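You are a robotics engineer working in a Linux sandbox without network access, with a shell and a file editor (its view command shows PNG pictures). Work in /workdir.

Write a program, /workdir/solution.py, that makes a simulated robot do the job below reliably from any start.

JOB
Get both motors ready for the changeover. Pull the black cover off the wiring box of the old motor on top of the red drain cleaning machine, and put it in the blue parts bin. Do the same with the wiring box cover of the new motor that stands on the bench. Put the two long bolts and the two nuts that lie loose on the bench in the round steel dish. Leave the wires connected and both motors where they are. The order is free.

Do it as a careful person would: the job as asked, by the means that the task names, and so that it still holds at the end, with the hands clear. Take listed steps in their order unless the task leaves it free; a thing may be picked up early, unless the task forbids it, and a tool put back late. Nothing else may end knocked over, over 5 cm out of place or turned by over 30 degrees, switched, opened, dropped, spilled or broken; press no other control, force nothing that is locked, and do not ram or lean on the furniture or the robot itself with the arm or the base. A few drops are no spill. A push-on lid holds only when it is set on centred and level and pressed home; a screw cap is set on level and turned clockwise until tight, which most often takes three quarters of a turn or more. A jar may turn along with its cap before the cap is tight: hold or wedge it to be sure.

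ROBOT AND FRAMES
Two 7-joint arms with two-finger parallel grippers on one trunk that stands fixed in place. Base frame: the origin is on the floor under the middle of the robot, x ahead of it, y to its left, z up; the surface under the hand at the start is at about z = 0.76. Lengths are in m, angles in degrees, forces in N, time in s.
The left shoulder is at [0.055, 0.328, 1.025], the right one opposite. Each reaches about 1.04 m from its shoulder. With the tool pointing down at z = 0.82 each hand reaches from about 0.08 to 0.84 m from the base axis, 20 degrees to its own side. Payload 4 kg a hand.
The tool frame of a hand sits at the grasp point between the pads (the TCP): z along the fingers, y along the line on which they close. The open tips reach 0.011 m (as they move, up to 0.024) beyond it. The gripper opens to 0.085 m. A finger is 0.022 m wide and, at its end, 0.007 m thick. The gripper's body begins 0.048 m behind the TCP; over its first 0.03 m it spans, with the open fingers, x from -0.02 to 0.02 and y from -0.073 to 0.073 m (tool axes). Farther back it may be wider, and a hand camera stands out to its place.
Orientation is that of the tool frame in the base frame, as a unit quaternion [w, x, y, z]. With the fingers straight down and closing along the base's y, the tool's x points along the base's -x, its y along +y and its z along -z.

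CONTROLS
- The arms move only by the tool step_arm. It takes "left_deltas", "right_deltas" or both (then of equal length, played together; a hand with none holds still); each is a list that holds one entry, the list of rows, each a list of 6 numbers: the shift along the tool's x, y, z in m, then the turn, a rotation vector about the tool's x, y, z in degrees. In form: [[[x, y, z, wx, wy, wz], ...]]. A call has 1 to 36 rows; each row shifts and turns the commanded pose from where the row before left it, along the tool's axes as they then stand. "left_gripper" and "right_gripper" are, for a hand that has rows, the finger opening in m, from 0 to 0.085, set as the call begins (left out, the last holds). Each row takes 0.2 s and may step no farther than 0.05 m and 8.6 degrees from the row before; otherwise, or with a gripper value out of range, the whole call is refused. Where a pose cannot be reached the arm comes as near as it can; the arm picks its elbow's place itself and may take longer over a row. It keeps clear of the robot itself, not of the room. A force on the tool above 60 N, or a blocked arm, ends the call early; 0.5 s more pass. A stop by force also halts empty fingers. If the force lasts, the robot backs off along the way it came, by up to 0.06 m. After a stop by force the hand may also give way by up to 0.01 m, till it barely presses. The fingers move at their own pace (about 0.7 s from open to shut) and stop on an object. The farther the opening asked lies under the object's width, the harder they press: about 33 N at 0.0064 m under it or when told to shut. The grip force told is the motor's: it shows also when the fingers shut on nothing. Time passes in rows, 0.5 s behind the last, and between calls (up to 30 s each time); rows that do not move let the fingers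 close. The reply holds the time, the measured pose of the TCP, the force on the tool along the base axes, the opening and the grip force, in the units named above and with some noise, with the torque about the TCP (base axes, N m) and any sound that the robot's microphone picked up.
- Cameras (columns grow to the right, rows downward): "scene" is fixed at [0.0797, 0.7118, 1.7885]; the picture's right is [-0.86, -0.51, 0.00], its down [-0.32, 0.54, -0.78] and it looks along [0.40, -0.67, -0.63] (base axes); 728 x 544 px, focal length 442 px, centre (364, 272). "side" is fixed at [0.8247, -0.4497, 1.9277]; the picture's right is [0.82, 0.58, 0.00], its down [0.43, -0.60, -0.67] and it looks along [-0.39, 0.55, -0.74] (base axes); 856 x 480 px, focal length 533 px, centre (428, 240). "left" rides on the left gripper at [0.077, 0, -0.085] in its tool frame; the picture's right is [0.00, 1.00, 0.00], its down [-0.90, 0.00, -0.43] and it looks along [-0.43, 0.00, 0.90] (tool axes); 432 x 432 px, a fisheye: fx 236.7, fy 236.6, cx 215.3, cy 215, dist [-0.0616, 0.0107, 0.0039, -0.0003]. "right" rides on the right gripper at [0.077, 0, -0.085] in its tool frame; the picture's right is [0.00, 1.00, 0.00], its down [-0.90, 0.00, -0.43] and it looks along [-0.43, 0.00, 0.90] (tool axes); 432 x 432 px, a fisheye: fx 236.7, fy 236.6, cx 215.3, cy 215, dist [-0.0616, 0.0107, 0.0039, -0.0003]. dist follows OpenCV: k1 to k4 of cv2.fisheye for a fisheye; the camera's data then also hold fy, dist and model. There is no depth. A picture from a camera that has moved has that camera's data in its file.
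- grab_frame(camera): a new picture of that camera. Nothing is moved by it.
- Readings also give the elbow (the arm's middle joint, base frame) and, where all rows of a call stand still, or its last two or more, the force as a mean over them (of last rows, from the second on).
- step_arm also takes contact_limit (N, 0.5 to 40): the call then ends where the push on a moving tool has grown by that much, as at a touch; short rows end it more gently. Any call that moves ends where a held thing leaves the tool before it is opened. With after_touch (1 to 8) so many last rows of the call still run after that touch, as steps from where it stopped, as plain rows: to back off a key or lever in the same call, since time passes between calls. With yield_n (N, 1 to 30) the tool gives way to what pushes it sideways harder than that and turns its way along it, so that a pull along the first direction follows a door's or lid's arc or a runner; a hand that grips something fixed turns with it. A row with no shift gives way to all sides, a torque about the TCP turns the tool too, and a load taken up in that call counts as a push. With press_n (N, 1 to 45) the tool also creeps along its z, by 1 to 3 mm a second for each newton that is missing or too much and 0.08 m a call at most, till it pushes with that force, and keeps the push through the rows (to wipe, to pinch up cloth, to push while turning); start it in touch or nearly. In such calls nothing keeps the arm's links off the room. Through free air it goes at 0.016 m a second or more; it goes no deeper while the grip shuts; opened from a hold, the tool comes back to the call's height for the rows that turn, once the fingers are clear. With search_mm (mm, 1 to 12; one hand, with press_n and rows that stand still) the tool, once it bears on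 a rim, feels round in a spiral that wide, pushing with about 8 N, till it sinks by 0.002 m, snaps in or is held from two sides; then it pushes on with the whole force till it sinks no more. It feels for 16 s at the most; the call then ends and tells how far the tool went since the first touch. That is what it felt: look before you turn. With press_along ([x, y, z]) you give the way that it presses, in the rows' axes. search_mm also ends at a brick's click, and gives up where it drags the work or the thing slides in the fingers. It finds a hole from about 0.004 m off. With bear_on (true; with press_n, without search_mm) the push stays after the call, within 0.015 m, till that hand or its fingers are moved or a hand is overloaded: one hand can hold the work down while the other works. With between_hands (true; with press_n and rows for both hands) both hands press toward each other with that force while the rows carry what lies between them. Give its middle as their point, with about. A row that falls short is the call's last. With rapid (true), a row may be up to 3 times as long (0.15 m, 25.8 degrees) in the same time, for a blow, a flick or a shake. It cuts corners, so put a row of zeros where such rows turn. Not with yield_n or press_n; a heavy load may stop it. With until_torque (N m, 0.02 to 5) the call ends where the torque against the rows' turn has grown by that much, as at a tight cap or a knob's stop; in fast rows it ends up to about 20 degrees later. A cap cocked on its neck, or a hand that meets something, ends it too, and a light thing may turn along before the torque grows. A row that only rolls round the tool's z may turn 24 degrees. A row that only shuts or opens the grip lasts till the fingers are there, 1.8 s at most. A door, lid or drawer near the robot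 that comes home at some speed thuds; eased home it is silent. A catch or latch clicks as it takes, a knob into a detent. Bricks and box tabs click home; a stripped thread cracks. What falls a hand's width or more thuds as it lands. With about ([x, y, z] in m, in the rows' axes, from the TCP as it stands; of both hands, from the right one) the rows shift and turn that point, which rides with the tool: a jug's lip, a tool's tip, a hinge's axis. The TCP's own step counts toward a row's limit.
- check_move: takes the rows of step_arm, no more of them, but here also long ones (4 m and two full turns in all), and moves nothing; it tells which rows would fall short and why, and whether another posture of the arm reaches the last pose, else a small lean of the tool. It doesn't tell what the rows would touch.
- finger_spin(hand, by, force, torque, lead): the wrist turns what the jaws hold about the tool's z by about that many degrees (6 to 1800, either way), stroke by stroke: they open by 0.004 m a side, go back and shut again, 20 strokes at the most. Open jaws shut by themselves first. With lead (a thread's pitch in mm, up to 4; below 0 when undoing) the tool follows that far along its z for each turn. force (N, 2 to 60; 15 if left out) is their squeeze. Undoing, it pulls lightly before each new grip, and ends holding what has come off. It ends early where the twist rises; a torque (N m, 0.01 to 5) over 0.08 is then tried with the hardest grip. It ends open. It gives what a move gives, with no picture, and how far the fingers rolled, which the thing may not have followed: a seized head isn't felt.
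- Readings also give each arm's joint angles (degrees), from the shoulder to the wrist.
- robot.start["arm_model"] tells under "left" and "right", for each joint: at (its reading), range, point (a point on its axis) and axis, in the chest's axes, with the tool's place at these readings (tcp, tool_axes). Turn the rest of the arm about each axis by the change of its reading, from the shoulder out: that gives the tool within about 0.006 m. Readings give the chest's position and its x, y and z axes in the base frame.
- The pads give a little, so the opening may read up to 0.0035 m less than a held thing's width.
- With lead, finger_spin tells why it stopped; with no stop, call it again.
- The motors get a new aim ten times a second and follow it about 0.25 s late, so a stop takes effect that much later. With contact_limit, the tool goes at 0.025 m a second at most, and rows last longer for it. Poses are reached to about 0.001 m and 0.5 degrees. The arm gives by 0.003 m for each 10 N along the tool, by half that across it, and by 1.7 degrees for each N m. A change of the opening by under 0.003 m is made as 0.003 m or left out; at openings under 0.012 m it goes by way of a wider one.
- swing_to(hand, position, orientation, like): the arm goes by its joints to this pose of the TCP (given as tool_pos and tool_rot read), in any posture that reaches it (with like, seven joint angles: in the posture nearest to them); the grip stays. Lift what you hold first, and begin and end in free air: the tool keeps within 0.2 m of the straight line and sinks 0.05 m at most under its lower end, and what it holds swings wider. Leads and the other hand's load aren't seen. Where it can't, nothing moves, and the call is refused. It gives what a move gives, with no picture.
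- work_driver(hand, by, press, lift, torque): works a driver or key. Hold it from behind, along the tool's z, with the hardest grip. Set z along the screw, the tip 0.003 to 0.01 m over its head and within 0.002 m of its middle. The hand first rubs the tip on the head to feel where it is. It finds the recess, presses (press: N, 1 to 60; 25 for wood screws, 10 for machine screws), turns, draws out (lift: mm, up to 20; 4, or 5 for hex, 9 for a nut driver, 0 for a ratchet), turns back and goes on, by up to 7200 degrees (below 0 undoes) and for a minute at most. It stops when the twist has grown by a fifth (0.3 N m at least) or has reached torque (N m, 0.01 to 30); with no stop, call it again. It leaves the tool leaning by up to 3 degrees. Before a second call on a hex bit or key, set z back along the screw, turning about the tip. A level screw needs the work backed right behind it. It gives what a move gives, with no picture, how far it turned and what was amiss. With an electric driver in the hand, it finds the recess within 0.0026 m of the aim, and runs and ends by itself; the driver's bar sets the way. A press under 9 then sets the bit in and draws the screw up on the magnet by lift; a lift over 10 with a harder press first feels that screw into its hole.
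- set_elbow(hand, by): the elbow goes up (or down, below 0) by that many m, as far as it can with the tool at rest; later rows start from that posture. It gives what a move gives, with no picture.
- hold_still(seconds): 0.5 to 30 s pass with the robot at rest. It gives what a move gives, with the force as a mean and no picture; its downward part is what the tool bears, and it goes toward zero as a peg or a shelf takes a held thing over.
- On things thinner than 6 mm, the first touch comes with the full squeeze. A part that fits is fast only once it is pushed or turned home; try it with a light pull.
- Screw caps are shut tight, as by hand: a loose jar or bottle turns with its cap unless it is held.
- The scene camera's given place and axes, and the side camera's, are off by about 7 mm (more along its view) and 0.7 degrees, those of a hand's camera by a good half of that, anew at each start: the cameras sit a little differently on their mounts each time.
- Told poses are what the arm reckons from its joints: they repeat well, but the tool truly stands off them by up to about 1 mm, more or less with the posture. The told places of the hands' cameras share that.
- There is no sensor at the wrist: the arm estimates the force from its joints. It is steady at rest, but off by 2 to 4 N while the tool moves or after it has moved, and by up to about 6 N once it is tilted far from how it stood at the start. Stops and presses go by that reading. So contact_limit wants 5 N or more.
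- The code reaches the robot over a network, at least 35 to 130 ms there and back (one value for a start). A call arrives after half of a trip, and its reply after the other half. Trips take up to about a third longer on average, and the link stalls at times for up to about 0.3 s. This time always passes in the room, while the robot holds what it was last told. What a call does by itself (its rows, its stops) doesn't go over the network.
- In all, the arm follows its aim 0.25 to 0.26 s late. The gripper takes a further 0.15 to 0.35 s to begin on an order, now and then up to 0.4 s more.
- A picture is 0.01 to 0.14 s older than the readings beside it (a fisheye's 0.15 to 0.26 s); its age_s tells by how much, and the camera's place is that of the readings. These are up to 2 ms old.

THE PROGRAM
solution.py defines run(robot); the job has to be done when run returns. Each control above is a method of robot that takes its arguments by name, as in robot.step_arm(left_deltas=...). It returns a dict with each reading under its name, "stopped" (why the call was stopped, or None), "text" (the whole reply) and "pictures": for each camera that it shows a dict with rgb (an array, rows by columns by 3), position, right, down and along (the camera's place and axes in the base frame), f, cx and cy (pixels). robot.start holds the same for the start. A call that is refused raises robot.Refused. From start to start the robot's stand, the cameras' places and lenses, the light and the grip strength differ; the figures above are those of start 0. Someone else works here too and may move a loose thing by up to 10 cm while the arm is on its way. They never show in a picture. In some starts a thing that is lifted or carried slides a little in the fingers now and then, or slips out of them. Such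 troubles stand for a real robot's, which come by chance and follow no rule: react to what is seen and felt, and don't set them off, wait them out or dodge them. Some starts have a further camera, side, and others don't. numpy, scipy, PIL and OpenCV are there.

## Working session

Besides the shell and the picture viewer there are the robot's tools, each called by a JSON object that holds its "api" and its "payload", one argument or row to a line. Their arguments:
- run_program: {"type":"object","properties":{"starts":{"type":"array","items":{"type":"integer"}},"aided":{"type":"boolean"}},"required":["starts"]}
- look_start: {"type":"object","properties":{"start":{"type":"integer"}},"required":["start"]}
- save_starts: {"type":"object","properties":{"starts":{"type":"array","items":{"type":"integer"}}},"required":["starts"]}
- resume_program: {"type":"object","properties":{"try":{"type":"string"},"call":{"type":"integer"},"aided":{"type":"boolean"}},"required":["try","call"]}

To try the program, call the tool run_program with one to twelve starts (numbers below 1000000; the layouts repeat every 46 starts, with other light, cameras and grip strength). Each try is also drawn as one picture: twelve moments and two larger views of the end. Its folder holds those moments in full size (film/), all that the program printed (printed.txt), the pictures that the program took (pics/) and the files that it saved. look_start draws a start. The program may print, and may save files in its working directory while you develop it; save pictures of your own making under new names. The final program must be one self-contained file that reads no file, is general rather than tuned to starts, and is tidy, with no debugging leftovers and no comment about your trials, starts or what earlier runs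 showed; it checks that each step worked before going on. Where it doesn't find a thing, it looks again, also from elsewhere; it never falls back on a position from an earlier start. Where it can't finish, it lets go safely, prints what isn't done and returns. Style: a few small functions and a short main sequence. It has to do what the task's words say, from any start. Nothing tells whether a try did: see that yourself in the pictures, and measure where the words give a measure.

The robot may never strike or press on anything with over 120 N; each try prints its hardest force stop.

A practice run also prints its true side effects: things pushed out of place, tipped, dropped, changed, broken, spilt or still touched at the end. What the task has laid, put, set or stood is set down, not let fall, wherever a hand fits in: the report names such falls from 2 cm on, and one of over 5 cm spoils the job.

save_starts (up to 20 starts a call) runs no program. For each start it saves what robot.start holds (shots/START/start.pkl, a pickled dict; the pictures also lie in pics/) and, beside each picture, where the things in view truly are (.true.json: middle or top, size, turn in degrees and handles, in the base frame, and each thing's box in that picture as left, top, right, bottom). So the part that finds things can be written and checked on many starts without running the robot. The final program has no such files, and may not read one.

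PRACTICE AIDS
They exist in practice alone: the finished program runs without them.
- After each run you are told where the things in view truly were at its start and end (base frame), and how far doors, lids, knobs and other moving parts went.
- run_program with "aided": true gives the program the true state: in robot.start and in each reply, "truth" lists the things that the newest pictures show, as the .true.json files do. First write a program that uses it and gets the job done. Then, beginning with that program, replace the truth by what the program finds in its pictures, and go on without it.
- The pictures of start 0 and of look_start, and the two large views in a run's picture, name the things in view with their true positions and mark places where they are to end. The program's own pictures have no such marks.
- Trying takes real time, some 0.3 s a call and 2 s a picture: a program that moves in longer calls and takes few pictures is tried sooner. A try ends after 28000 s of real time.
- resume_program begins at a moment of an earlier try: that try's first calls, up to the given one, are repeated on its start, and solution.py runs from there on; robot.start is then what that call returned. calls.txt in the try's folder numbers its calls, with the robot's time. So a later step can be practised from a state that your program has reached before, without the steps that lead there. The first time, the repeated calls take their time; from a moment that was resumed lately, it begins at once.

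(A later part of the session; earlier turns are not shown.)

View /workdir/v/a.png

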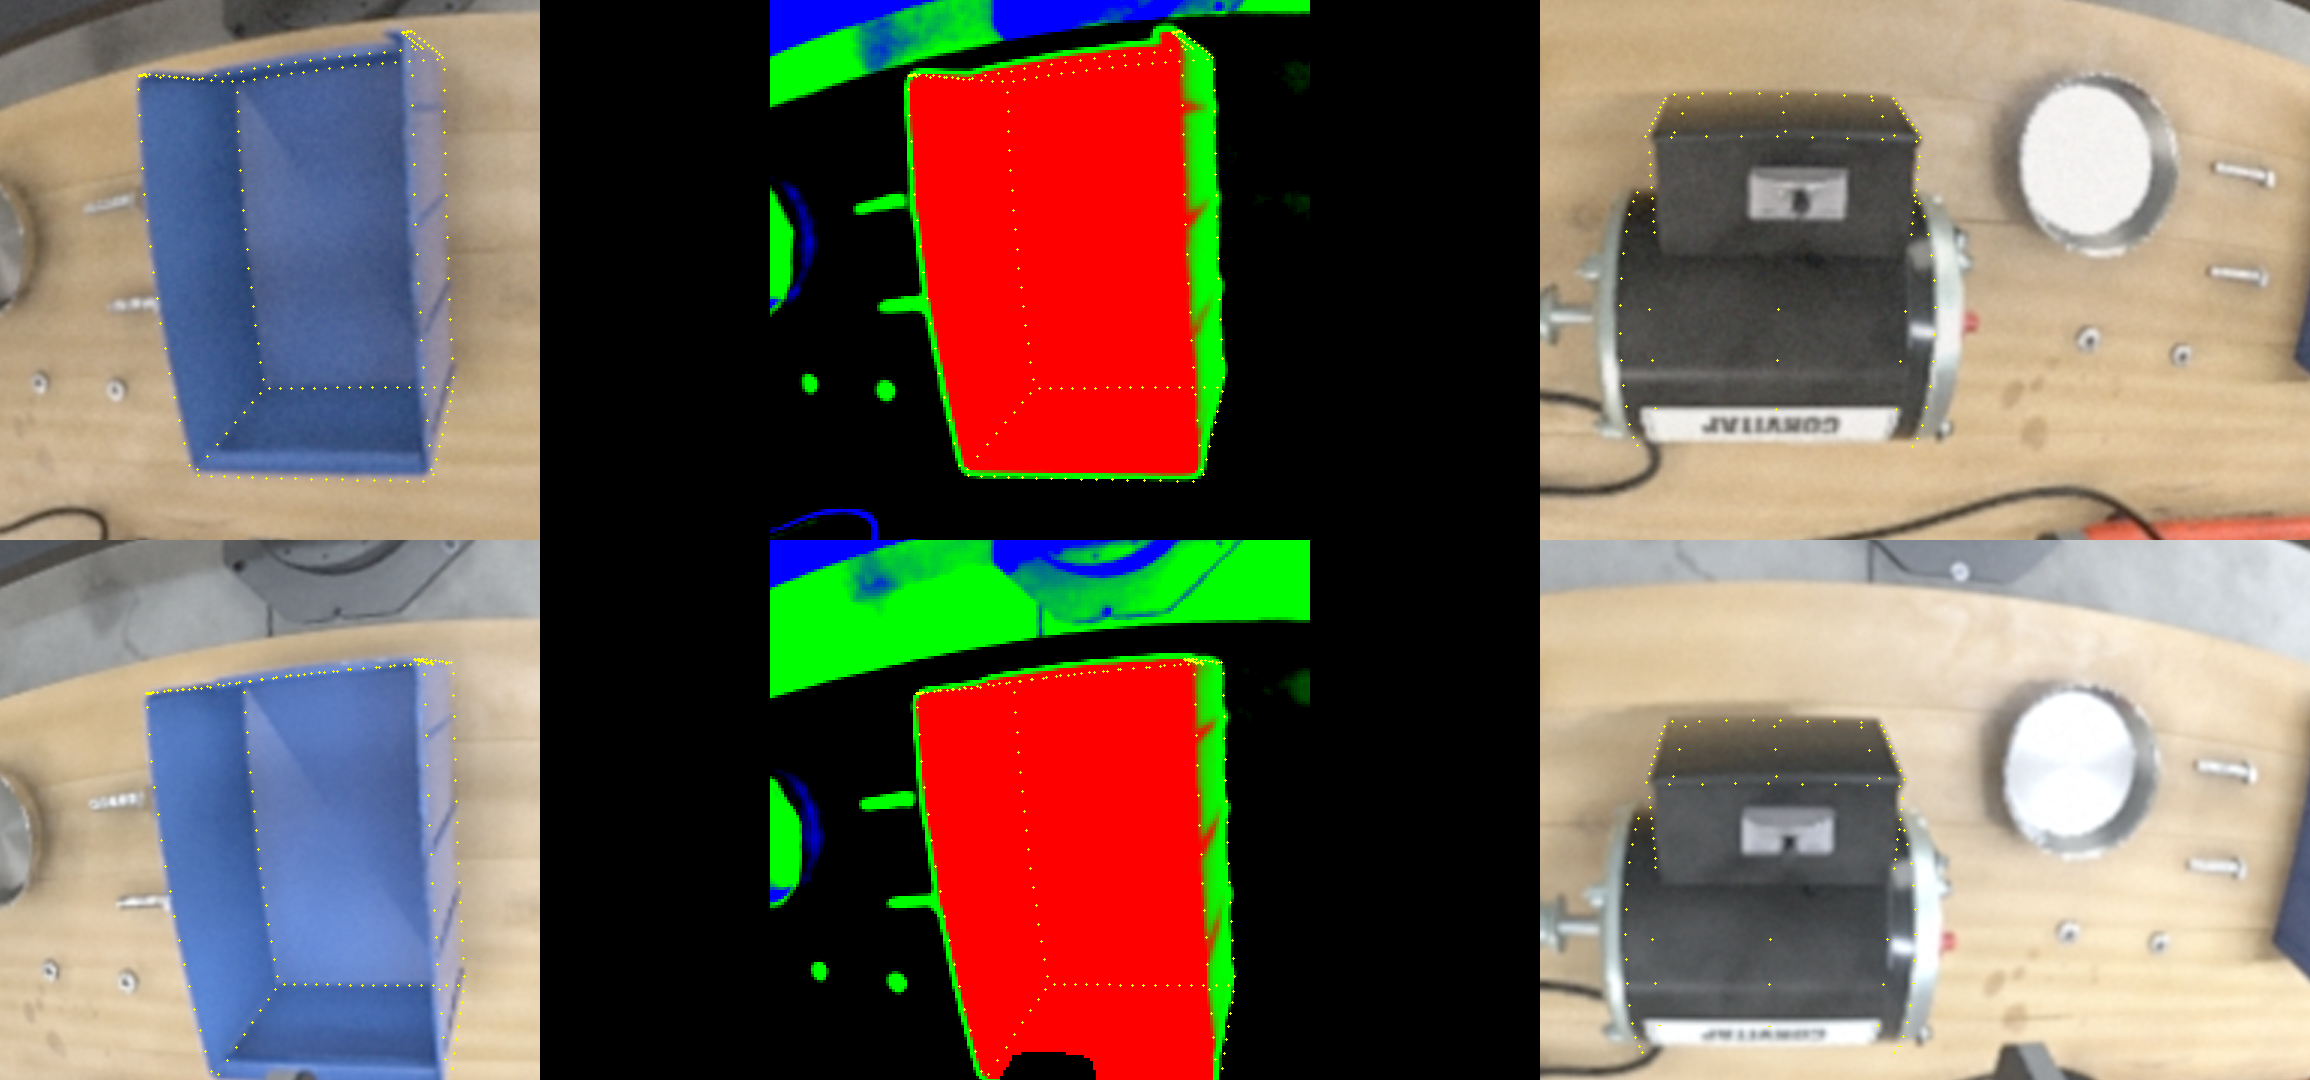

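```bash
cd /workdir; ls; ls dev runs; cat dev/see.py
```

```text
dev
pics
runs
shots
solution.py
start0
summ.py
v
dev:
a1.py
a10.py
a2.py
a3.py
a4.py
a5.py
a6.py
a7.py
a8.py
a9.py
core.py
lib.py
see.py
show.py
t1.py
t2.py
t3.py
t4.py
ut.py

runs:
004_start9
005_start9
006_start9
007_start9
008_start5
"""Takes both wiring box covers to the parts bin, and the loose bolts and nuts to the dish."""
import itertools
from collections import namedtuple

import cv2
import numpy as np
from scipy import ndimage
from scipy.spatial.transform import Rotation

BENCH = 0.76
X, Y, Z = np.eye(3)
OPEN = 0.085

Pose = namedtuple("Pose", "pos rot")
Thing = namedtuple("Thing", "kind x y yaw")


# ---------------------------------------------------------------- geometry

def unit(v):
    v = np.asarray(v, float)
    return v / (np.linalg.norm(v, axis=-1, keepdims=True) + 1e-12)


def turn(axis, degrees):
    return Rotation.from_rotvec(np.multiply.outer(np.radians(degrees), axis)).as_matrix()


def angle_between(a, b):
    return np.degrees(Rotation.from_matrix(a.T @ b).magnitude())


def carried(pose, points):
    """Points given in the pose's own frame, in the base frame."""
    return pose.pos + np.asarray(points) @ pose.rot.T


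def standing(thing):
    return Pose(np.array([thing.x, thing.y, BENCH]), turn(Z, thing.yaw))


def block(low, high, count=2):
    """A grid of points that fills a box."""
    return np.array(list(itertools.product(*np.linspace(low, high, count).T)))


def outline(*corners, count=8):
    """Points along a polyline, each with the line's direction there."""
    corners = np.array(corners, float)
    share = (np.arange(count)[:, None] + 0.5) / count
    return np.concatenate([np.stack([a + share * (b - a), np.tile(unit(b - a), (count, 1))], 1)
                           for a, b in zip(corners, corners[1:])])


def arc(centre, u, v, degrees):
    return outline(*(centre + np.outer(np.cos(np.radians(degrees)), u) + np.outer(np.sin(np.radians(degrees)), v)),
                   count=1)


def moved(edges, pos, rot):
    """An outline at one pose or at each of many."""
    out = (edges.reshape(-1, 3) @ np.swapaxes(rot, -1, -2)).reshape(rot.shape[:-2] + edges.shape)
    out[..., 0, :] += pos[..., None, :]
    return out


def best_fit(score, guess, spread, tries=1200, rounds=9):
    """Coarse-to-fine random search; score(candidates, scale) gets a scale that falls from 1."""
    rng = np.random.default_rng(0)
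    best = np.atleast_2d(np.array(guess, float))
    for scale in 0.55 ** np.arange(rounds):
        seeds = best[rng.integers(len(best), size=tries)]
        batch = np.vstack([best, seeds + rng.uniform(-1, 1, seeds.shape) * spread * scale])
        marks = score(batch, scale)
        best = batch[np.argsort(-marks)[:max(1, int(40 * scale))]]
    return best[0], marks.max()


# ---------------------------------------------------------------- shapes, each in its own frame

# A cover's x runs along its length, its y across it and its z out of its face, where its origin is.
COVER_HALF = np.array([0.0595, 0.04, 0.0])
COVER_DEPTH = 0.007
COVER_EDGES = outline(*(COVER_HALF * [[1, 1, 0], [1, -1, 0], [-1, -1, 0], [-1, 1, 0], [1, 1, 0]]), count=16)
COVER_LEAN = turn(Y, 12) @ np.column_stack([Y, -Z, -X])
COVER_ON_MOTOR = Pose(np.array([0.0, 0.0, 0.103]), COVER_LEAN)
MOTOR_EDGES = np.concatenate(
    [moved(COVER_EDGES[::2], *COVER_ON_MOTOR)]
    + [outline([0.012, y, 0.141], [0.055, y, 0.132]) for y in (-0.058, 0.058)]
    + [arc([0.115, y, 0.075], 0.073 * X, 0.073 * Z, np.arange(40, 181, 10)) for y in (-0.074, 0.07)])
MOTOR_BLACK = np.concatenate([carried(COVER_ON_MOTOR, block(-0.8 * COVER_HALF, 0.8 * COVER_HALF, 3)),
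                              block([0.085, -0.06, 0.145], [0.135, 0.055, 0.145], 3)])

BIN_RIM, BIN_INSIDE, BIN_FLOOR = 0.125, 0.071, 0.004
BIN_EDGES = np.concatenate(
    [outline([-0.114, 0, 0.065], [-0.114, s * 0.07, 0.065], [-0.117, s * 0.07, 0.125], [-0.117, s * 0.075, 0.125],
             [0, s * 0.075, 0.125], [0.117, s * 0.075, 0.125], [0.117, 0, 0.125]) for s in (-1, 1)]
    + [outline([-0.113, 0, 0], [-0.113, s * 0.072, 0], [0, s * 0.072, 0], [0.113, s * 0.072, 0], [0.113, 0, 0])
       for s in (-1, 1)]
    + [outline([x * 0.113, s * 0.072, 0], [x * 0.117, s * 0.075, 0.125]) for x in (-1, 1) for s in (-1, 1)])
BIN_BLUE = np.concatenate([block([-0.105, y, 0.02], [0.11, y, 0.115], 4)[::2] for y in (-0.07, 0.07)])

DISH_RADIUS, DISH_RIM, DISH_FLOOR = 0.059, 0.034, 0.003
DISH_EDGES = arc([0, 0, DISH_RIM], DISH_RADIUS * X, DISH_RADIUS * Y, np.arange(0, 361, 6))

# Upright boxes that the hand keeps clear of: lowest and highest corner.
BULK = {"bin": ([-0.118, -0.075, 0], [0.118, 0.075, BIN_RIM]),
        "dish": ([-0.055, -0.055, 0], [0.055, 0.055, DISH_RIM]),
        "motor": ([-0.008, -0.093, 0], [0.2, 0.098, 0.158]),
        "bolt": ([-0.029, -0.01, 0], [0.029, 0.01, 0.017]),
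        "nut": ([-0.009, -0.009, 0], [0.009, 0.009, 0.008])}


def tip_reach(width):
    """How far the finger tips stand beyond the TCP at an opening."""
    return np.sqrt(0.057 ** 2 - (width / 2 - 0.005) ** 2) - 0.033


def hand_blocks(width):
    """The gripper, wrist and camera as boxes in the tool frame."""
    half, tip = width / 2, tip_reach(width)
    return [([-0.011, half, tip - 0.038], [0.011, half + 0.011, tip]),
            ([-0.011, -half - 0.011, tip - 0.038], [0.011, -half, tip]),
            ([-0.02, half - 0.004, tip - 0.06], [0.02, half + 0.033, tip - 0.036]),
            ([-0.02, -half - 0.033, tip - 0.06], [0.02, -half + 0.004, tip - 0.036]),
            ([-0.02, -0.074, -0.09], [0.02, 0.074, -0.044]),
            ([-0.038, -0.038, -0.3], [0.038, 0.038, -0.095]),
            ([-0.052, -0.018, -0.115], [-0.03, 0.018, -0.08]),
            ([0.066, -0.016, -0.108], [0.092, 0.016, -0.081]),
            ([0.035, -0.046, -0.168], [0.072, 0.046, -0.138])]


# ---------------------------------------------------------------- seeing

def sample(image, at):
    flat = at.reshape(-1, at.shape[-2], 2).astype(np.float32)
    return cv2.remap(image, flat, None, cv2.INTER_LINEAR).reshape(at.shape[:-1])


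def ramp(value, low, high):
    return np.clip((value - low) / (high - low), 0, 1).astype(np.float32)


class View:
    """A hand camera's picture, with what each pixel is like and where it looks."""

    def __init__(self, picture, tool, width, mount, held=None):
        self.cam, self.tool = picture, tool
        self.axes = np.array([picture["right"], picture["down"], picture["along"]], float)
        self.eye = picture["position"] + tool.rot @ mount
        log = np.log(cv2.GaussianBlur(picture["rgb"].astype(np.float32), (0, 0), 0.6) + 10)
        self.light, self.warm = log.mean(2), log[..., 0] - log[..., 2]
        rows, cols = np.indices(self.light.shape)
        self.free = np.float32(np.hypot(cols - picture["cx"], rows - picture["cy"]) < 235)
        for low, high in hand_blocks(width)[:5]:
            self.hide(carried(tool, block(np.maximum(low, [-1, -1, -0.075]), high, 3)), self.free)
        self.free_of_hand = self.free.copy()
        if held is not None:
            self.hide(carried(tool, carried(held, block(-1.15 * COVER_HALF - 0.008 * Z, 1.15 * COVER_HALF, 4))),
                      self.free)
        self.red = ramp(log[..., 0] - log[..., 1], 0.45, 0.7) * self.free
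        self.blue = ramp(-self.warm, 0.1, 0.5) * ramp(log[..., 2] - log[..., 1], 0.1, 0.3) * self.free
        plain = (self.free > 0) & (self.red == 0)
        self.wood_warm = np.percentile(self.warm[plain], 80)
        wood_light = np.median(self.light[plain & (self.warm > 0.8 * self.wood_warm)])
        self.wood = ramp(self.warm / self.wood_warm, 0.4, 0.75) * (1 - self.red) * self.free
        self.dark = ramp(wood_light - self.light, 0.55, 0.95) * (1 - self.blue) * (1 - self.red) * self.free
        self.metal = (1 - self.wood) * (1 - self.blue) * (1 - self.red) * (1 - self.dark) * self.free

    def hide(self, points, mask):
        hull = cv2.convexHull(np.int32(self.pixels(points).round()))
        cv2.fillConvexPoly(mask, hull, 0)
        cv2.polylines(mask, [hull], True, 0, 5)

    def pixels(self, points):
        x, y, z = np.moveaxis((points - self.eye) @ self.axes.T, -1, 0)
        r = np.hypot(x, y) + 1e-9
        t = np.minimum(np.arctan2(r, z), 1.5)
        k = t * np.polyval([*self.cam["dist"][::-1], 1], t * t) / r
        return np.stack([self.cam["cx"] + self.cam["f"] * k * x, self.cam["cy"] + self.cam["fy"] * k * y], -1)

    def steps(self, image, edges, gap, free=None):
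        """The image's step across each edge point, from its left to its right; 0 where hidden."""
        at = self.pixels(edges[..., 0, :])
        across = gap * unit(self.pixels(edges[..., 0, :] + 1e-3 * edges[..., 1, :]) - at)[..., ::-1] * [-1, 1]
        step = sample(image, at + across) - sample(image, at - across)
        return step if free is None else step * sample(free, at + across) * sample(free, at - across)

    def plan(self, height, cell):
        """A grid of level points below the camera, and where each is in the picture."""
        span = 1.5 * (self.eye[2] - BENCH - height)
        xs, ys = (np.arange(c - span, c + span, cell) for c in self.eye[:2])
        points = np.stack(np.broadcast_arrays(xs[:, None], ys, BENCH + height), -1)
        return points, self.pixels(points)


def camera_offset(view):
    """How far the camera truly sits from its told place, judged by the open finger pads."""
    edges, signs = [], []
    for s in (-1, 1):
        strip = [[0.0097, s * y, z] for y, z in ((0.0505, -0.003), (0.0505, -0.0253), (0.045, -0.0253), (0.045, 0.0097))]
        rim = [[0.0097, s * 0.0505, 0.0097], [0.0097, s * 0.0425, 0.0097], [-0.0097, s * 0.0425, 0.0097],
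               [-0.0097, s * 0.0425, -0.008]]
        edges += [outline(*strip), outline(*rim)]
        signs += [s] * 48
    edges = np.concatenate(edges)

    def score(offsets, scale):
        at = moved(edges, view.tool.pos - offsets @ view.tool.rot.T, np.tile(view.tool.rot, (len(offsets), 1, 1)))
        return np.tanh(view.steps(view.light, at, max(1, 4 * scale)) * signs / 0.7).mean(1)

    return best_fit(score, np.zeros(3), 0.01)


def fit_standing(view, image, edges, inside, guess, spread):
    """Fits x, y and yaw of a shape on the bench to where the image is high; tells how well."""
    soft = {}

    def score(poses, scale):
        gap = max(1.2, 8 * scale)
        blurred = soft.setdefault(gap, cv2.GaussianBlur(image, (0, 0), gap / 2))
        pos, rot = np.c_[poses[:, :2], np.full(len(poses), BENCH)], turn(Z, poses[:, 2])
        within = sample(blurred, view.pixels(pos[:, None] + inside @ rot.transpose(0, 2, 1)))
        return np.abs(view.steps(blurred, moved(edges, pos, rot), gap, view.free)).mean(1) + 0.5 * within.mean(1)

    return best_fit(score, guess, spread, tries=800)


def disc(radius):
    rows, cols = np.indices((2 * radius + 1,) * 2) - radius
    return np.uint8(np.hypot(rows, cols) <= radius)


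def patches(view, image, height, radius, least):
    """The middles of the patches of an image that are wide and large enough and lie on wood."""
    points, at = view.plan(height, 0.004)
    mask = cv2.morphologyEx(np.uint8(sample(image, at) > 0.5), cv2.MORPH_OPEN, disc(int(radius / 0.004)))
    count, labels, stats, middles = cv2.connectedComponentsWithStats(mask)
    wood = sample(view.wood, at)
    found = []
    for i in sorted(range(1, count), key=lambda i: -stats[i, cv2.CC_STAT_AREA]):
        patch = np.uint8(labels == i)
        around = cv2.dilate(patch, disc(8)) > cv2.dilate(patch, disc(2))
        middle = points[int(middles[i, 1]), int(middles[i, 0]), :2]
        if patch.sum() * 0.004 ** 2 > least and wood[around].mean() > 0.2 and middle[0] > 0.2:
            found.append(middle)
    return found[:3]


def best_standing(kind, view, image, edges, inside, guesses, spread, least):
    fits = [fit_standing(view, image, edges, inside, guess, spread) for guess in guesses]
    pose, mark = max(fits, key=lambda fit: fit[1], default=(None, 0))
    note(kind, pose, mark)
    return Thing(kind, *pose) if mark > least else None


def find_bin(view):
    guesses = [[[*middle, yaw] for yaw in range(0, 360, 45)] for middle in patches(view, view.blue, 0.06, 0.012, 0.006)]
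    return best_standing("bin", view, view.blue, BIN_EDGES, BIN_BLUE, guesses, [0.05, 0.05, 25], 0.35)


def find_motor(view):
    guesses = [[[*(middle - turn(Z, yaw)[:2, 0] * 0.07), yaw] for yaw in range(0, 360, 45)]
               for middle in patches(view, view.dark, 0.11, 0.012, 0.008)]
    return best_standing("motor", view, view.dark, MOTOR_EDGES, MOTOR_BLACK, guesses, [0.04, 0.04, 25], 0.6)


def find_dish(view):
    points, at = view.plan(DISH_RIM, 0.004)
    inner, ring = np.pad(disc(13), 7), disc(20) - np.pad(disc(16), 4)
    shiny = sample(view.metal + 0.5 * view.dark, at)
    match = (cv2.filter2D(shiny, -1, inner / inner.sum())
             + cv2.filter2D(sample(view.wood, at), -1, ring / ring.sum()))
    guess = points.reshape(-1, 3)[match.argmax()]

    def score(places, scale):
        at = moved(DISH_EDGES, np.c_[places, np.full(len(places), BENCH)], np.tile(np.eye(3), (len(places), 1, 1)))
        return -np.tanh(view.steps(view.warm, at, max(1.2, 5 * scale), view.free) / (-0.5 * view.wood_warm) * -1).mean(1) * -1

    place, mark = best_fit(score, guess[:2], 0.012, tries=300)
    note("dish", place, (mark, match.max()))
    return Thing("dish", *place, 0.0) if mark > 0.4 and match.max() > 1.2 else None


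def find_parts(view, others):
    """The bolts and nuts that lie on the bench; a bolt's yaw points to its head, a nut's to a flat."""
    points, at = view.plan(0.007, 0.001)
    free = view.free.copy()
    for thing in others:
        shape = DISH_EDGES[:, 0] * [[[1.05, 1.05, 1]], [[0.95, 0.95, 0]]] if thing.kind == "dish" else block(*BULK[thing.kind], 3)
        view.hide(carried(standing(thing), shape.reshape(-1, 3)), free)
    warm = sample(view.warm, at)
    ground = cv2.medianBlur(np.uint8(np.clip(warm, 0, 1.2) * 200), 61) / 200
    pale = ramp(1 - warm / np.maximum(ground, 0.6 * view.wood_warm), 0.2, 0.55)
    pale *= sample((1 - view.blue) * (1 - view.dark) * (1 - view.red), at)
    mask = cv2.morphologyEx(np.uint8(pale > 0.4), cv2.MORPH_CLOSE, disc(2))
    mask = cv2.morphologyEx(np.uint8(ndimage.binary_fill_holes(mask)), cv2.MORPH_OPEN, disc(2))
    labels, _ = ndimage.label(mask)
    wood, free = sample(view.wood, at), sample(free, at)
    found = []
    for i, box in enumerate(ndimage.find_objects(labels), 1):
        box = tuple(slice(max(s.start - 12, 0), s.stop + 12) for s in box)
        blob = np.uint8(labels[box] == i)
        if not 70 < blob.sum() < 900 or free[box][cv2.dilate(blob, disc(2)) > 0].min() < 0.5:
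            continue
        around = cv2.dilate(blob, disc(10)) > cv2.dilate(blob, disc(4))
        part = shape_of_part(points[box][blob > 0, :2])
        if part and wood[box][around].mean() > 0.6 and np.percentile(pale[box][blob > 0], 75) > 0.8:
            found.append(part)
    return found


def shape_of_part(xy):
    middle = xy.mean(0)
    axis = np.linalg.eigh(np.cov(xy.T))[1][:, 1]
    along, across = (xy - middle) @ axis, (xy - middle) @ [-axis[1], axis[0]]
    length = np.ptp(along)
    if 0.048 < length < 0.066 and np.ptp(across) < 0.026:
        end = (along.max() + along.min()) / 2
        head = 1 if np.sum(along > along.max() - 0.01) > np.sum(along < along.min() + 0.01) else -1
        shank = np.abs(along - end) < 0.016
        middle = middle + axis * end + np.array([-axis[1], axis[0]]) * across[shank].mean()
        return Thing("bolt", *middle, np.degrees(np.arctan2(*(head * axis)[::-1])))
    if 0.013 < length < 0.026:
        if np.ptp(across) < 0.65 * length:
            return Thing("nut", *middle, np.degrees(np.arctan2(axis[0], -axis[1])))
        spokes = (xy - middle) @ [1, 1j]
        return Thing("nut", *middle, np.degrees(np.angle(-np.sum(spokes ** 6))) / 6)
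    return None
```

```bash
cd /workdir; cat dev/lib.py; cat dev/ut.py; cat dev/show.py; cat summ.py; cat dev/t4.py
```

```text
import numpy as np, cv2, pickle
from scipy.spatial.transform import Rotation as Rot
np.set_printoptions(precision=4,suppress=True,linewidth=160)
def unit(v):
    v=np.asarray(v,float); return v/np.linalg.norm(v)
def frame(z,x):
    z=unit(z); x=np.asarray(x,float); x=unit(x-z*(x@z)); return np.column_stack([x,np.cross(z,x),z])
def rot(axis,deg): return Rot.from_rotvec(unit(axis)*np.radians(deg)).as_matrix()
def quat(R):
    x,y,z,w=Rot.from_matrix(R).as_quat(); return [w,x,y,z]
DOWN=frame([0,0,-1],[-1,0,0])
class Bot:
    def __init__(s,robot):
        s.r=robot; s.last=dict(robot.start); s.n=0
    def upd(s,rep):
        s.last.update(rep); return rep
    def pose(s,h):
        w,x,y,z=s.last[h+'_tool_rot']
        return np.array(s.last[h+'_tool_pos']),Rot.from_quat([x,y,z,w]).as_matrix()
    def rows(s,h,p,R,step=0.04,turn=8):
        p0,R0=s.pose(h); p=np.asarray(p,float)
        if R is None: R=R0
        rv=Rot.from_matrix(R0.T@R).as_rotvec()
        n=int(max(1,np.ceil(np.linalg.norm(p-p0)/step),np.ceil(np.degrees(np.linalg.norm(rv))/turn)))
        out=[]
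        for i in range(n):
            Ri=R0@Rot.from_rotvec(rv*i/n).as_matrix()
            out.append([*map(float,Ri.T@(p-p0)/n),*map(float,np.degrees(rv)/n)])
        return out
    def move(s,h,p,R=None,grip=None,step=0.04,turn=8,**kw):
        rows=s.rows(h,p,R,step,turn)
        for i in range(0,len(rows),36):
            a={h+'_deltas':[rows[i:i+36]]}
            if grip is not None: a[h+'_gripper']=grip
            rep=s.upd(s.r.step_arm(**a,**kw))
            if rep['stopped']: break
        s.rep(h,p,rep,R); return rep
    def rep(s,h,p,rep,R=None):
        print(h[0],np.array(p),'err',(1000*(s.pose(h)[0]-p)).round(1),'' if R is None else round(np.degrees(Rot.from_matrix(R.T@s.pose(h)[1]).magnitude()),1),'F',rep[h+'_wrist_force'],'w',rep[h+'_width'],rep[h+'_grasp_force'],'q',np.round(rep[h+'_joint angles']).astype(int),rep['stopped'] or '')
    def grip(s,h,w,n=5):
        rep=s.upd(s.r.step_arm(**{h+'_deltas':[[[0]*6]*n],h+'_gripper':w})); s.rep(h,s.pose(h)[0],rep); return rep
    def swing(s,h,p,R,like=None):
        a={} if like is None else {'like':list(like)}
        rep=s.upd(s.r.swing_to(hand=h,position=list(map(float,p)),orientation=quat(R),**a)); s.rep(h,p,rep,R); return rep
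    def pic(s,cam,name=None):
        s.upd(s.r.hold_still(seconds=0.5))
        rep=s.upd(s.r.grab_frame(camera=cam)); P=rep['pictures'][cam]
        s.n+=1
        d=dict(P); d['readings']={k:v for k,v in s.last.items() if k not in('pictures','text','arm_model')}
        pickle.dump(d,open(f'{name or s.n}.pkl','wb'))
        return P
def project(P,X):
    d=np.asarray(X,float)-P['position']
    x,y,z=d@P['right'],d@P['down'],d@P['along']
    if 'dist' not in P: return np.stack([P['cx']+P['f']*x/z,P['cy']+P['f']*y/z],-1)
    r=np.hypot(x,y)+1e-12; t=np.arctan2(r,z); k=P['dist']
    td=t*(1+k[0]*t**2+k[1]*t**4+k[2]*t**6+k[3]*t**8)
    return np.stack([P['cx']+P['f']*td*x/r,P['cy']+P['fy']*td*y/r],-1)
def rays(P,uv):
    uv=np.asarray(uv,float)
    x=(uv[...,0]-P['cx'])/P['f']; y=(uv[...,1]-P['cy'])/P.get('fy',P['f'])
    if 'dist' in P:
        td=np.hypot(x,y)+1e-12; t=td.copy(); k=P['dist']
        for _ in range(12): t=td/(1+k[0]*t**2+k[1]*t**4+k[2]*t**6+k[3]*t**8)
        x,y,z=np.sin(t)*x/td,np.sin(t)*y/td,np.cos(t)
    else: z=np.ones_like(x)
    d=x[...,None]*P['right']+y[...,None]*P['down']+z[...,None]*P['along']
    return d/np.linalg.norm(d,axis=-1,keepdims=True)
class Arm:
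    def __init__(s,start,h):
        m=start['arm_model'][h]; C=np.array(start['chest axes']).T; c=np.array(start['chest position'])
        s.at=np.array(m['at']); s.lim=np.array(m['range']); s.pt=np.array(m['point'])@C.T+c
        s.ax=np.array(m['axis'])@C.T; s.ax/=np.linalg.norm(s.ax,axis=1)[:,None]; s.tcp=C@m['tcp']+c; s.R=C@np.array(m['tool_axes']).T
    def fk(s,q):
        Rs=Rot.from_rotvec(s.ax*np.radians(np.asarray(q)-s.at)[:,None]).as_matrix()
        R=np.eye(3); t=np.zeros(3); pts=[]; axs=[]
        for i in range(7):
            pts.append(R@s.pt[i]+t); axs.append(R@s.ax[i])
            t=t+R@(s.pt[i]-Rs[i]@s.pt[i]); R=R@Rs[i]
        return R@s.tcp+t,R@s.R,np.array(pts),np.array(axs)
    def ik(s,p,R,q,margin=3,it=60):
        q=np.array(q,float)
        for _ in range(it):
            pp,RR,pts,axs=s.fk(q)
            e=np.r_[p-pp,0.3*Rot.from_matrix(R@RR.T).as_rotvec()]
            if np.linalg.norm(e)<2e-4: return q
            J=np.vstack([np.cross(axs,pp-pts).T,0.3*axs.T])
            dq=J.T@np.linalg.solve(J@J.T+1e-4*np.eye(6),e)
            hit=((q<=s.lim[:,0]+margin+1e-6)&(dq<0))|((q>=s.lim[:,1]-margin-1e-6)&(dq>0))
            if hit.any():
                J[:,hit]=0; dq=J.T@np.linalg.solve(J@J.T+1e-4*np.eye(6),e)
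            dq=np.degrees(dq); dq*=min(1,25/max(np.abs(dq).max(),1e-9))
            q=np.clip(q+dq,s.lim[:,0]+margin,s.lim[:,1]-margin)
        return None
import sys,time,json,glob,pickle; sys.path[:0]=['dev','.']
import numpy as np
from show import *
from summ import things
np.set_printoptions(precision=3,suppress=True,linewidth=170)
NOTES=[]
def use(S):
    S.note=lambda *a: NOTES.append(a)
def startview(S,st,h):
    w,x,y,z=st[h+'_tool_rot']; tool=S.Pose(np.array(st[h+'_tool_pos']),S.Rotation.from_quat([x,y,z,w]).as_matrix())
    m,sc=S.camera_offset(S.View(st['pictures'][h],tool,0.085,np.zeros(3)))
    return S.View(st['pictures'][h],tool,st[h+'_width'],m)
def truth(s,name): return [np.array(t['centre']) for t in things(s) if t['name']==name and 'centre' in t]
import cv2
def draw(v,pts,im=None,k=2,col=(255,255,0),g=0.7):
    if im is None: im=cv2.resize(gam(v.cam['rgb'],g),None,fx=k,fy=k,interpolation=cv2.INTER_CUBIC)
    for uv in v.pixels(pts.reshape(-1,3))*k+(k-1)/2: cv2.circle(im,tuple(uv.round().astype(int)),1,col,-1)
    return im
def g8(a,k=2): return cv2.resize(np.uint8(np.clip(a,0,1)*255),None,fx=k,fy=k,interpolation=cv2.INTER_NEAREST)
import sys,pickle,cv2,numpy as np
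def load(f): return pickle.load(open(f,'rb'))
def sheet(ims,out,cols=3,size=None):
    if size: ims=[cv2.resize(i,(size,int(size*i.shape[0]/i.shape[1])),interpolation=cv2.INTER_CUBIC) for i in ims]
    H=max(i.shape[0] for i in ims); W=max(i.shape[1] for i in ims)
    rows=-(-len(ims)//cols); S=np.zeros((rows*H,cols*W,3),np.uint8)
    for k,i in enumerate(ims):
        if i.ndim==2: i=np.dstack([i]*3)
        S[k//cols*H:k//cols*H+i.shape[0],k%cols*W:k%cols*W+i.shape[1]]=i
    cv2.imwrite(out,S[:,:,::-1])
def gam(i,g=0.6): return (255*(i/255.)**g).astype(np.uint8)
if __name__=='__main__':
    d=sys.argv[1]; cols=int(sys.argv[2]); size=int(sys.argv[3])
    sheet([gam(load(f'{d}/{n}.pkl')['rgb'],0.7) for n in sys.argv[4:]],'v/a.png',cols,size)
import json,glob,pickle,os,numpy as np
def things(s):
    out=[]
    for f in sorted(glob.glob(f'shots/{s}/pics/*.true.json')):
        for t in json.load(open(f))['things']:
            t=dict(t); t.pop('box',None)
            if t not in out: out.append(t)
    return out
if __name__=='__main__':
  for s in range(52):
    d=pickle.load(open(f'shots/{s}/start.pkl','rb'))
    T=things(s)
    print(s,list(d['pictures']),d['left_tool_pos'],d['right_tool_pos'],d['chest position'], 'sc',d['pictures']['scene']['position'],d['pictures']['scene']['f'],d['pictures']['scene']['rgb'].shape)
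    print('   ',' | '.join(f"{t['name'].replace('motor box cover','c').replace('steel parts ','')} {t['centre']} {t.get('yaw')}" for t in T if 'centre' in t and t['name'] in('bolt','nut','steel parts dish','bolt bin','new motor box cover','old motor box cover')))
def truth(b,name):
    b.upd(b.r.grab_frame(camera='left'))
    print([t for t in b.last['truth'] if name in t['name']])
def run(robot):
    b=Bot(robot)
    b.move('right',[0.33,-0.6,1.15])
    p,R=b.pose('left')
    b.swing('left',p,R,[73,15,97,90,-15,92,-157]); print(b.last['clock'])
    H=rot([0,0,1],90)@DOWN
    b.swing('left',[0.37,0.1,1.05],H,[90,20,20,100,0,70,100]); print(b.last['clock'])
    c=np.array([0.318,-0.325,0.862]); n=unit([-0.978,0,0.208]); e=np.array([0,-1.,0])
    a=np.radians(38); R=frame(-n*np.cos(a)+e*np.sin(a),e); g=c+e*0.042+n*0.008
    b.move('left',g+n*0.03-e*0.12+[0,0,0.15],R); b.pic('left','n1')
    b.move('left',g+n*0.03-e*0.08,R); b.pic('left','n2')
    b.move('left',g+n*0.025,R); b.pic('left','n3'); b.pic('right','r3')
    b.move('left',g,R,contact_limit=6); b.pic('left','n4')
    b.grip('left',0.07)
    b.move('left',g+n*0.02,R,step=0.004); b.pic('left','n5')
    b.move('left',g+n*0.03-e*0.02+[0,0,0.16],R); 
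    t=np.radians(28); Rb=frame([0,-np.sin(t),-np.cos(t)],[0,-1,0])
    q=np.array([0.37+0.015,0.2-0.043,0.76+0.027])
    b.move('left',q+[0,0,0.22],Rb); b.pic('left','b1'); truth(b,'cover')
    b.move('left',q+[0,0,0.1],Rb); b.pic('left','b2')
    b.move('left',q,Rb,contact_limit=6); b.pic('left','b3'); b.pic('scene','s3'); truth(b,'cover')
    b.grip('left',0.085)
    b.move('left',q+[0,0,0.2],Rb); b.pic('left','b4'); truth(b,'cover')
```

View /workdir/start0/pics/000_scene.png

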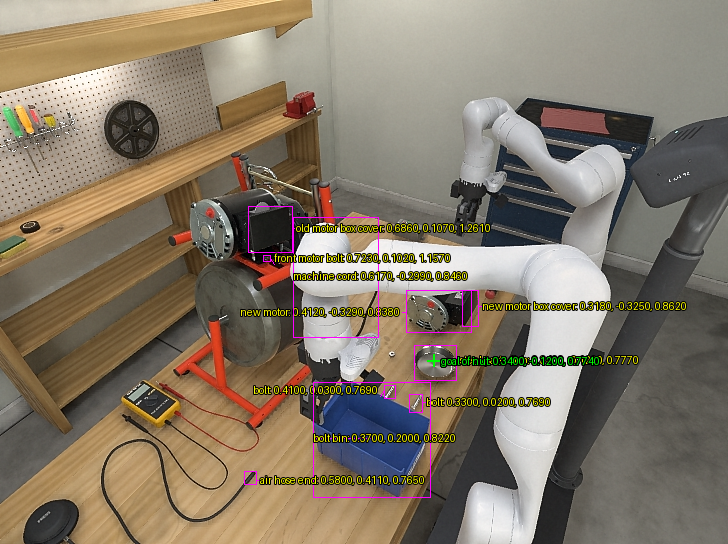

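```bash
cd /workdir; ls runs/007_start9 runs/004_start9 runs/008_start5; python3 dev/show.py runs/007_start9 3 432 o1 o2 o3 o4 o5 o6; cat dev/t3.py; cat dev/t2.py | head -40
```

```text
runs/004_start9:
b1.pkl
b2.pkl
calls.txt
d2.pkl
d3.pkl
film
film.png
n1.pkl
n2.pkl
n3.pkl
n4.pkl
n5.pkl
o1.pkl
o2.pkl
o3.pkl
pics
printed.txt
s2.pkl
s3.pkl
solution.py

runs/007_start9:
calls.txt
film
film.png
o1.pkl
o2.pkl
o3.pkl
o4.pkl
o5.pkl
o6.pkl
pics
printed.txt
s6.pkl
solution.py

runs/008_start5:
b1.pkl
b2.pkl
b3.pkl
b4.pkl
calls.txt
film
film.png
n1.pkl
n2.pkl
n3.pkl
n4.pkl
n5.pkl
pics
printed.txt
r3.pkl
s3.pkl
solution.py
def run(robot):
    b=Bot(robot)
    c=np.array([0.736,0.157,1.261]); l=unit([0.068,0.972,0.225]); n=unit([-0.979,0.0216,0.2026])
    a=np.radians(12); e=l
    R=frame(-n*np.cos(a)+e*np.sin(a),e)
    g=c+e*0.035+n*0.008
    b.move('left',[0.40,0.335,1.2],rot([0,0,1],-90)@DOWN)
    b.move('left',g+n*0.15,R); b.pic('left','o1')
    b.move('left',g+n*0.06,R); b.pic('left','o2')
    b.move('left',g+n*0.02,R); b.pic('left','o3')
    b.move('left',g,R,contact_limit=6); b.pic('left','o4')
    b.grip('left',0.07); b.pic('left','o5')
    for k in range(1,9):
        r=b.move('left',g+n*0.002*k,R); print(r['left_wrist_torque'],[x for x in r['text'].split('\n') if 'sound' in x])
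    b.move('left',g+n*0.05,R); b.pic('left','o6'); b.pic('scene','s6')
    print([t for t in b.last['truth'] if 'cover' in t['name']] if isinstance(b.last['truth'],list) else b.last['truth'].keys())
def run(robot):
    b=Bot(robot)
    b.move('left',[0.45,0.2,1.02],DOWN)
    R=rot([1,0,0],90)@DOWN
    b.move('right',[0.53,-0.1,1.11],R)
    b.pic('right','g1')
    b.move('right',[0.53,0.06,1.11],R); b.pic('right','g2')
    b.move('left',[0.45,0.2,1.02],rot([0,0,1],-90)@DOWN); b.pic('right','g3')
    b.move('left',[0.45,0.2,1.02],rot([0,0,1],-180)@DOWN); b.pic('right','g4')
    b.move('left',[0.45,0.2,1.02],rot([0,0,1],-270)@DOWN); b.pic('right','g5')
    b.grip('left',0.02); b.pic('right','g6')
```

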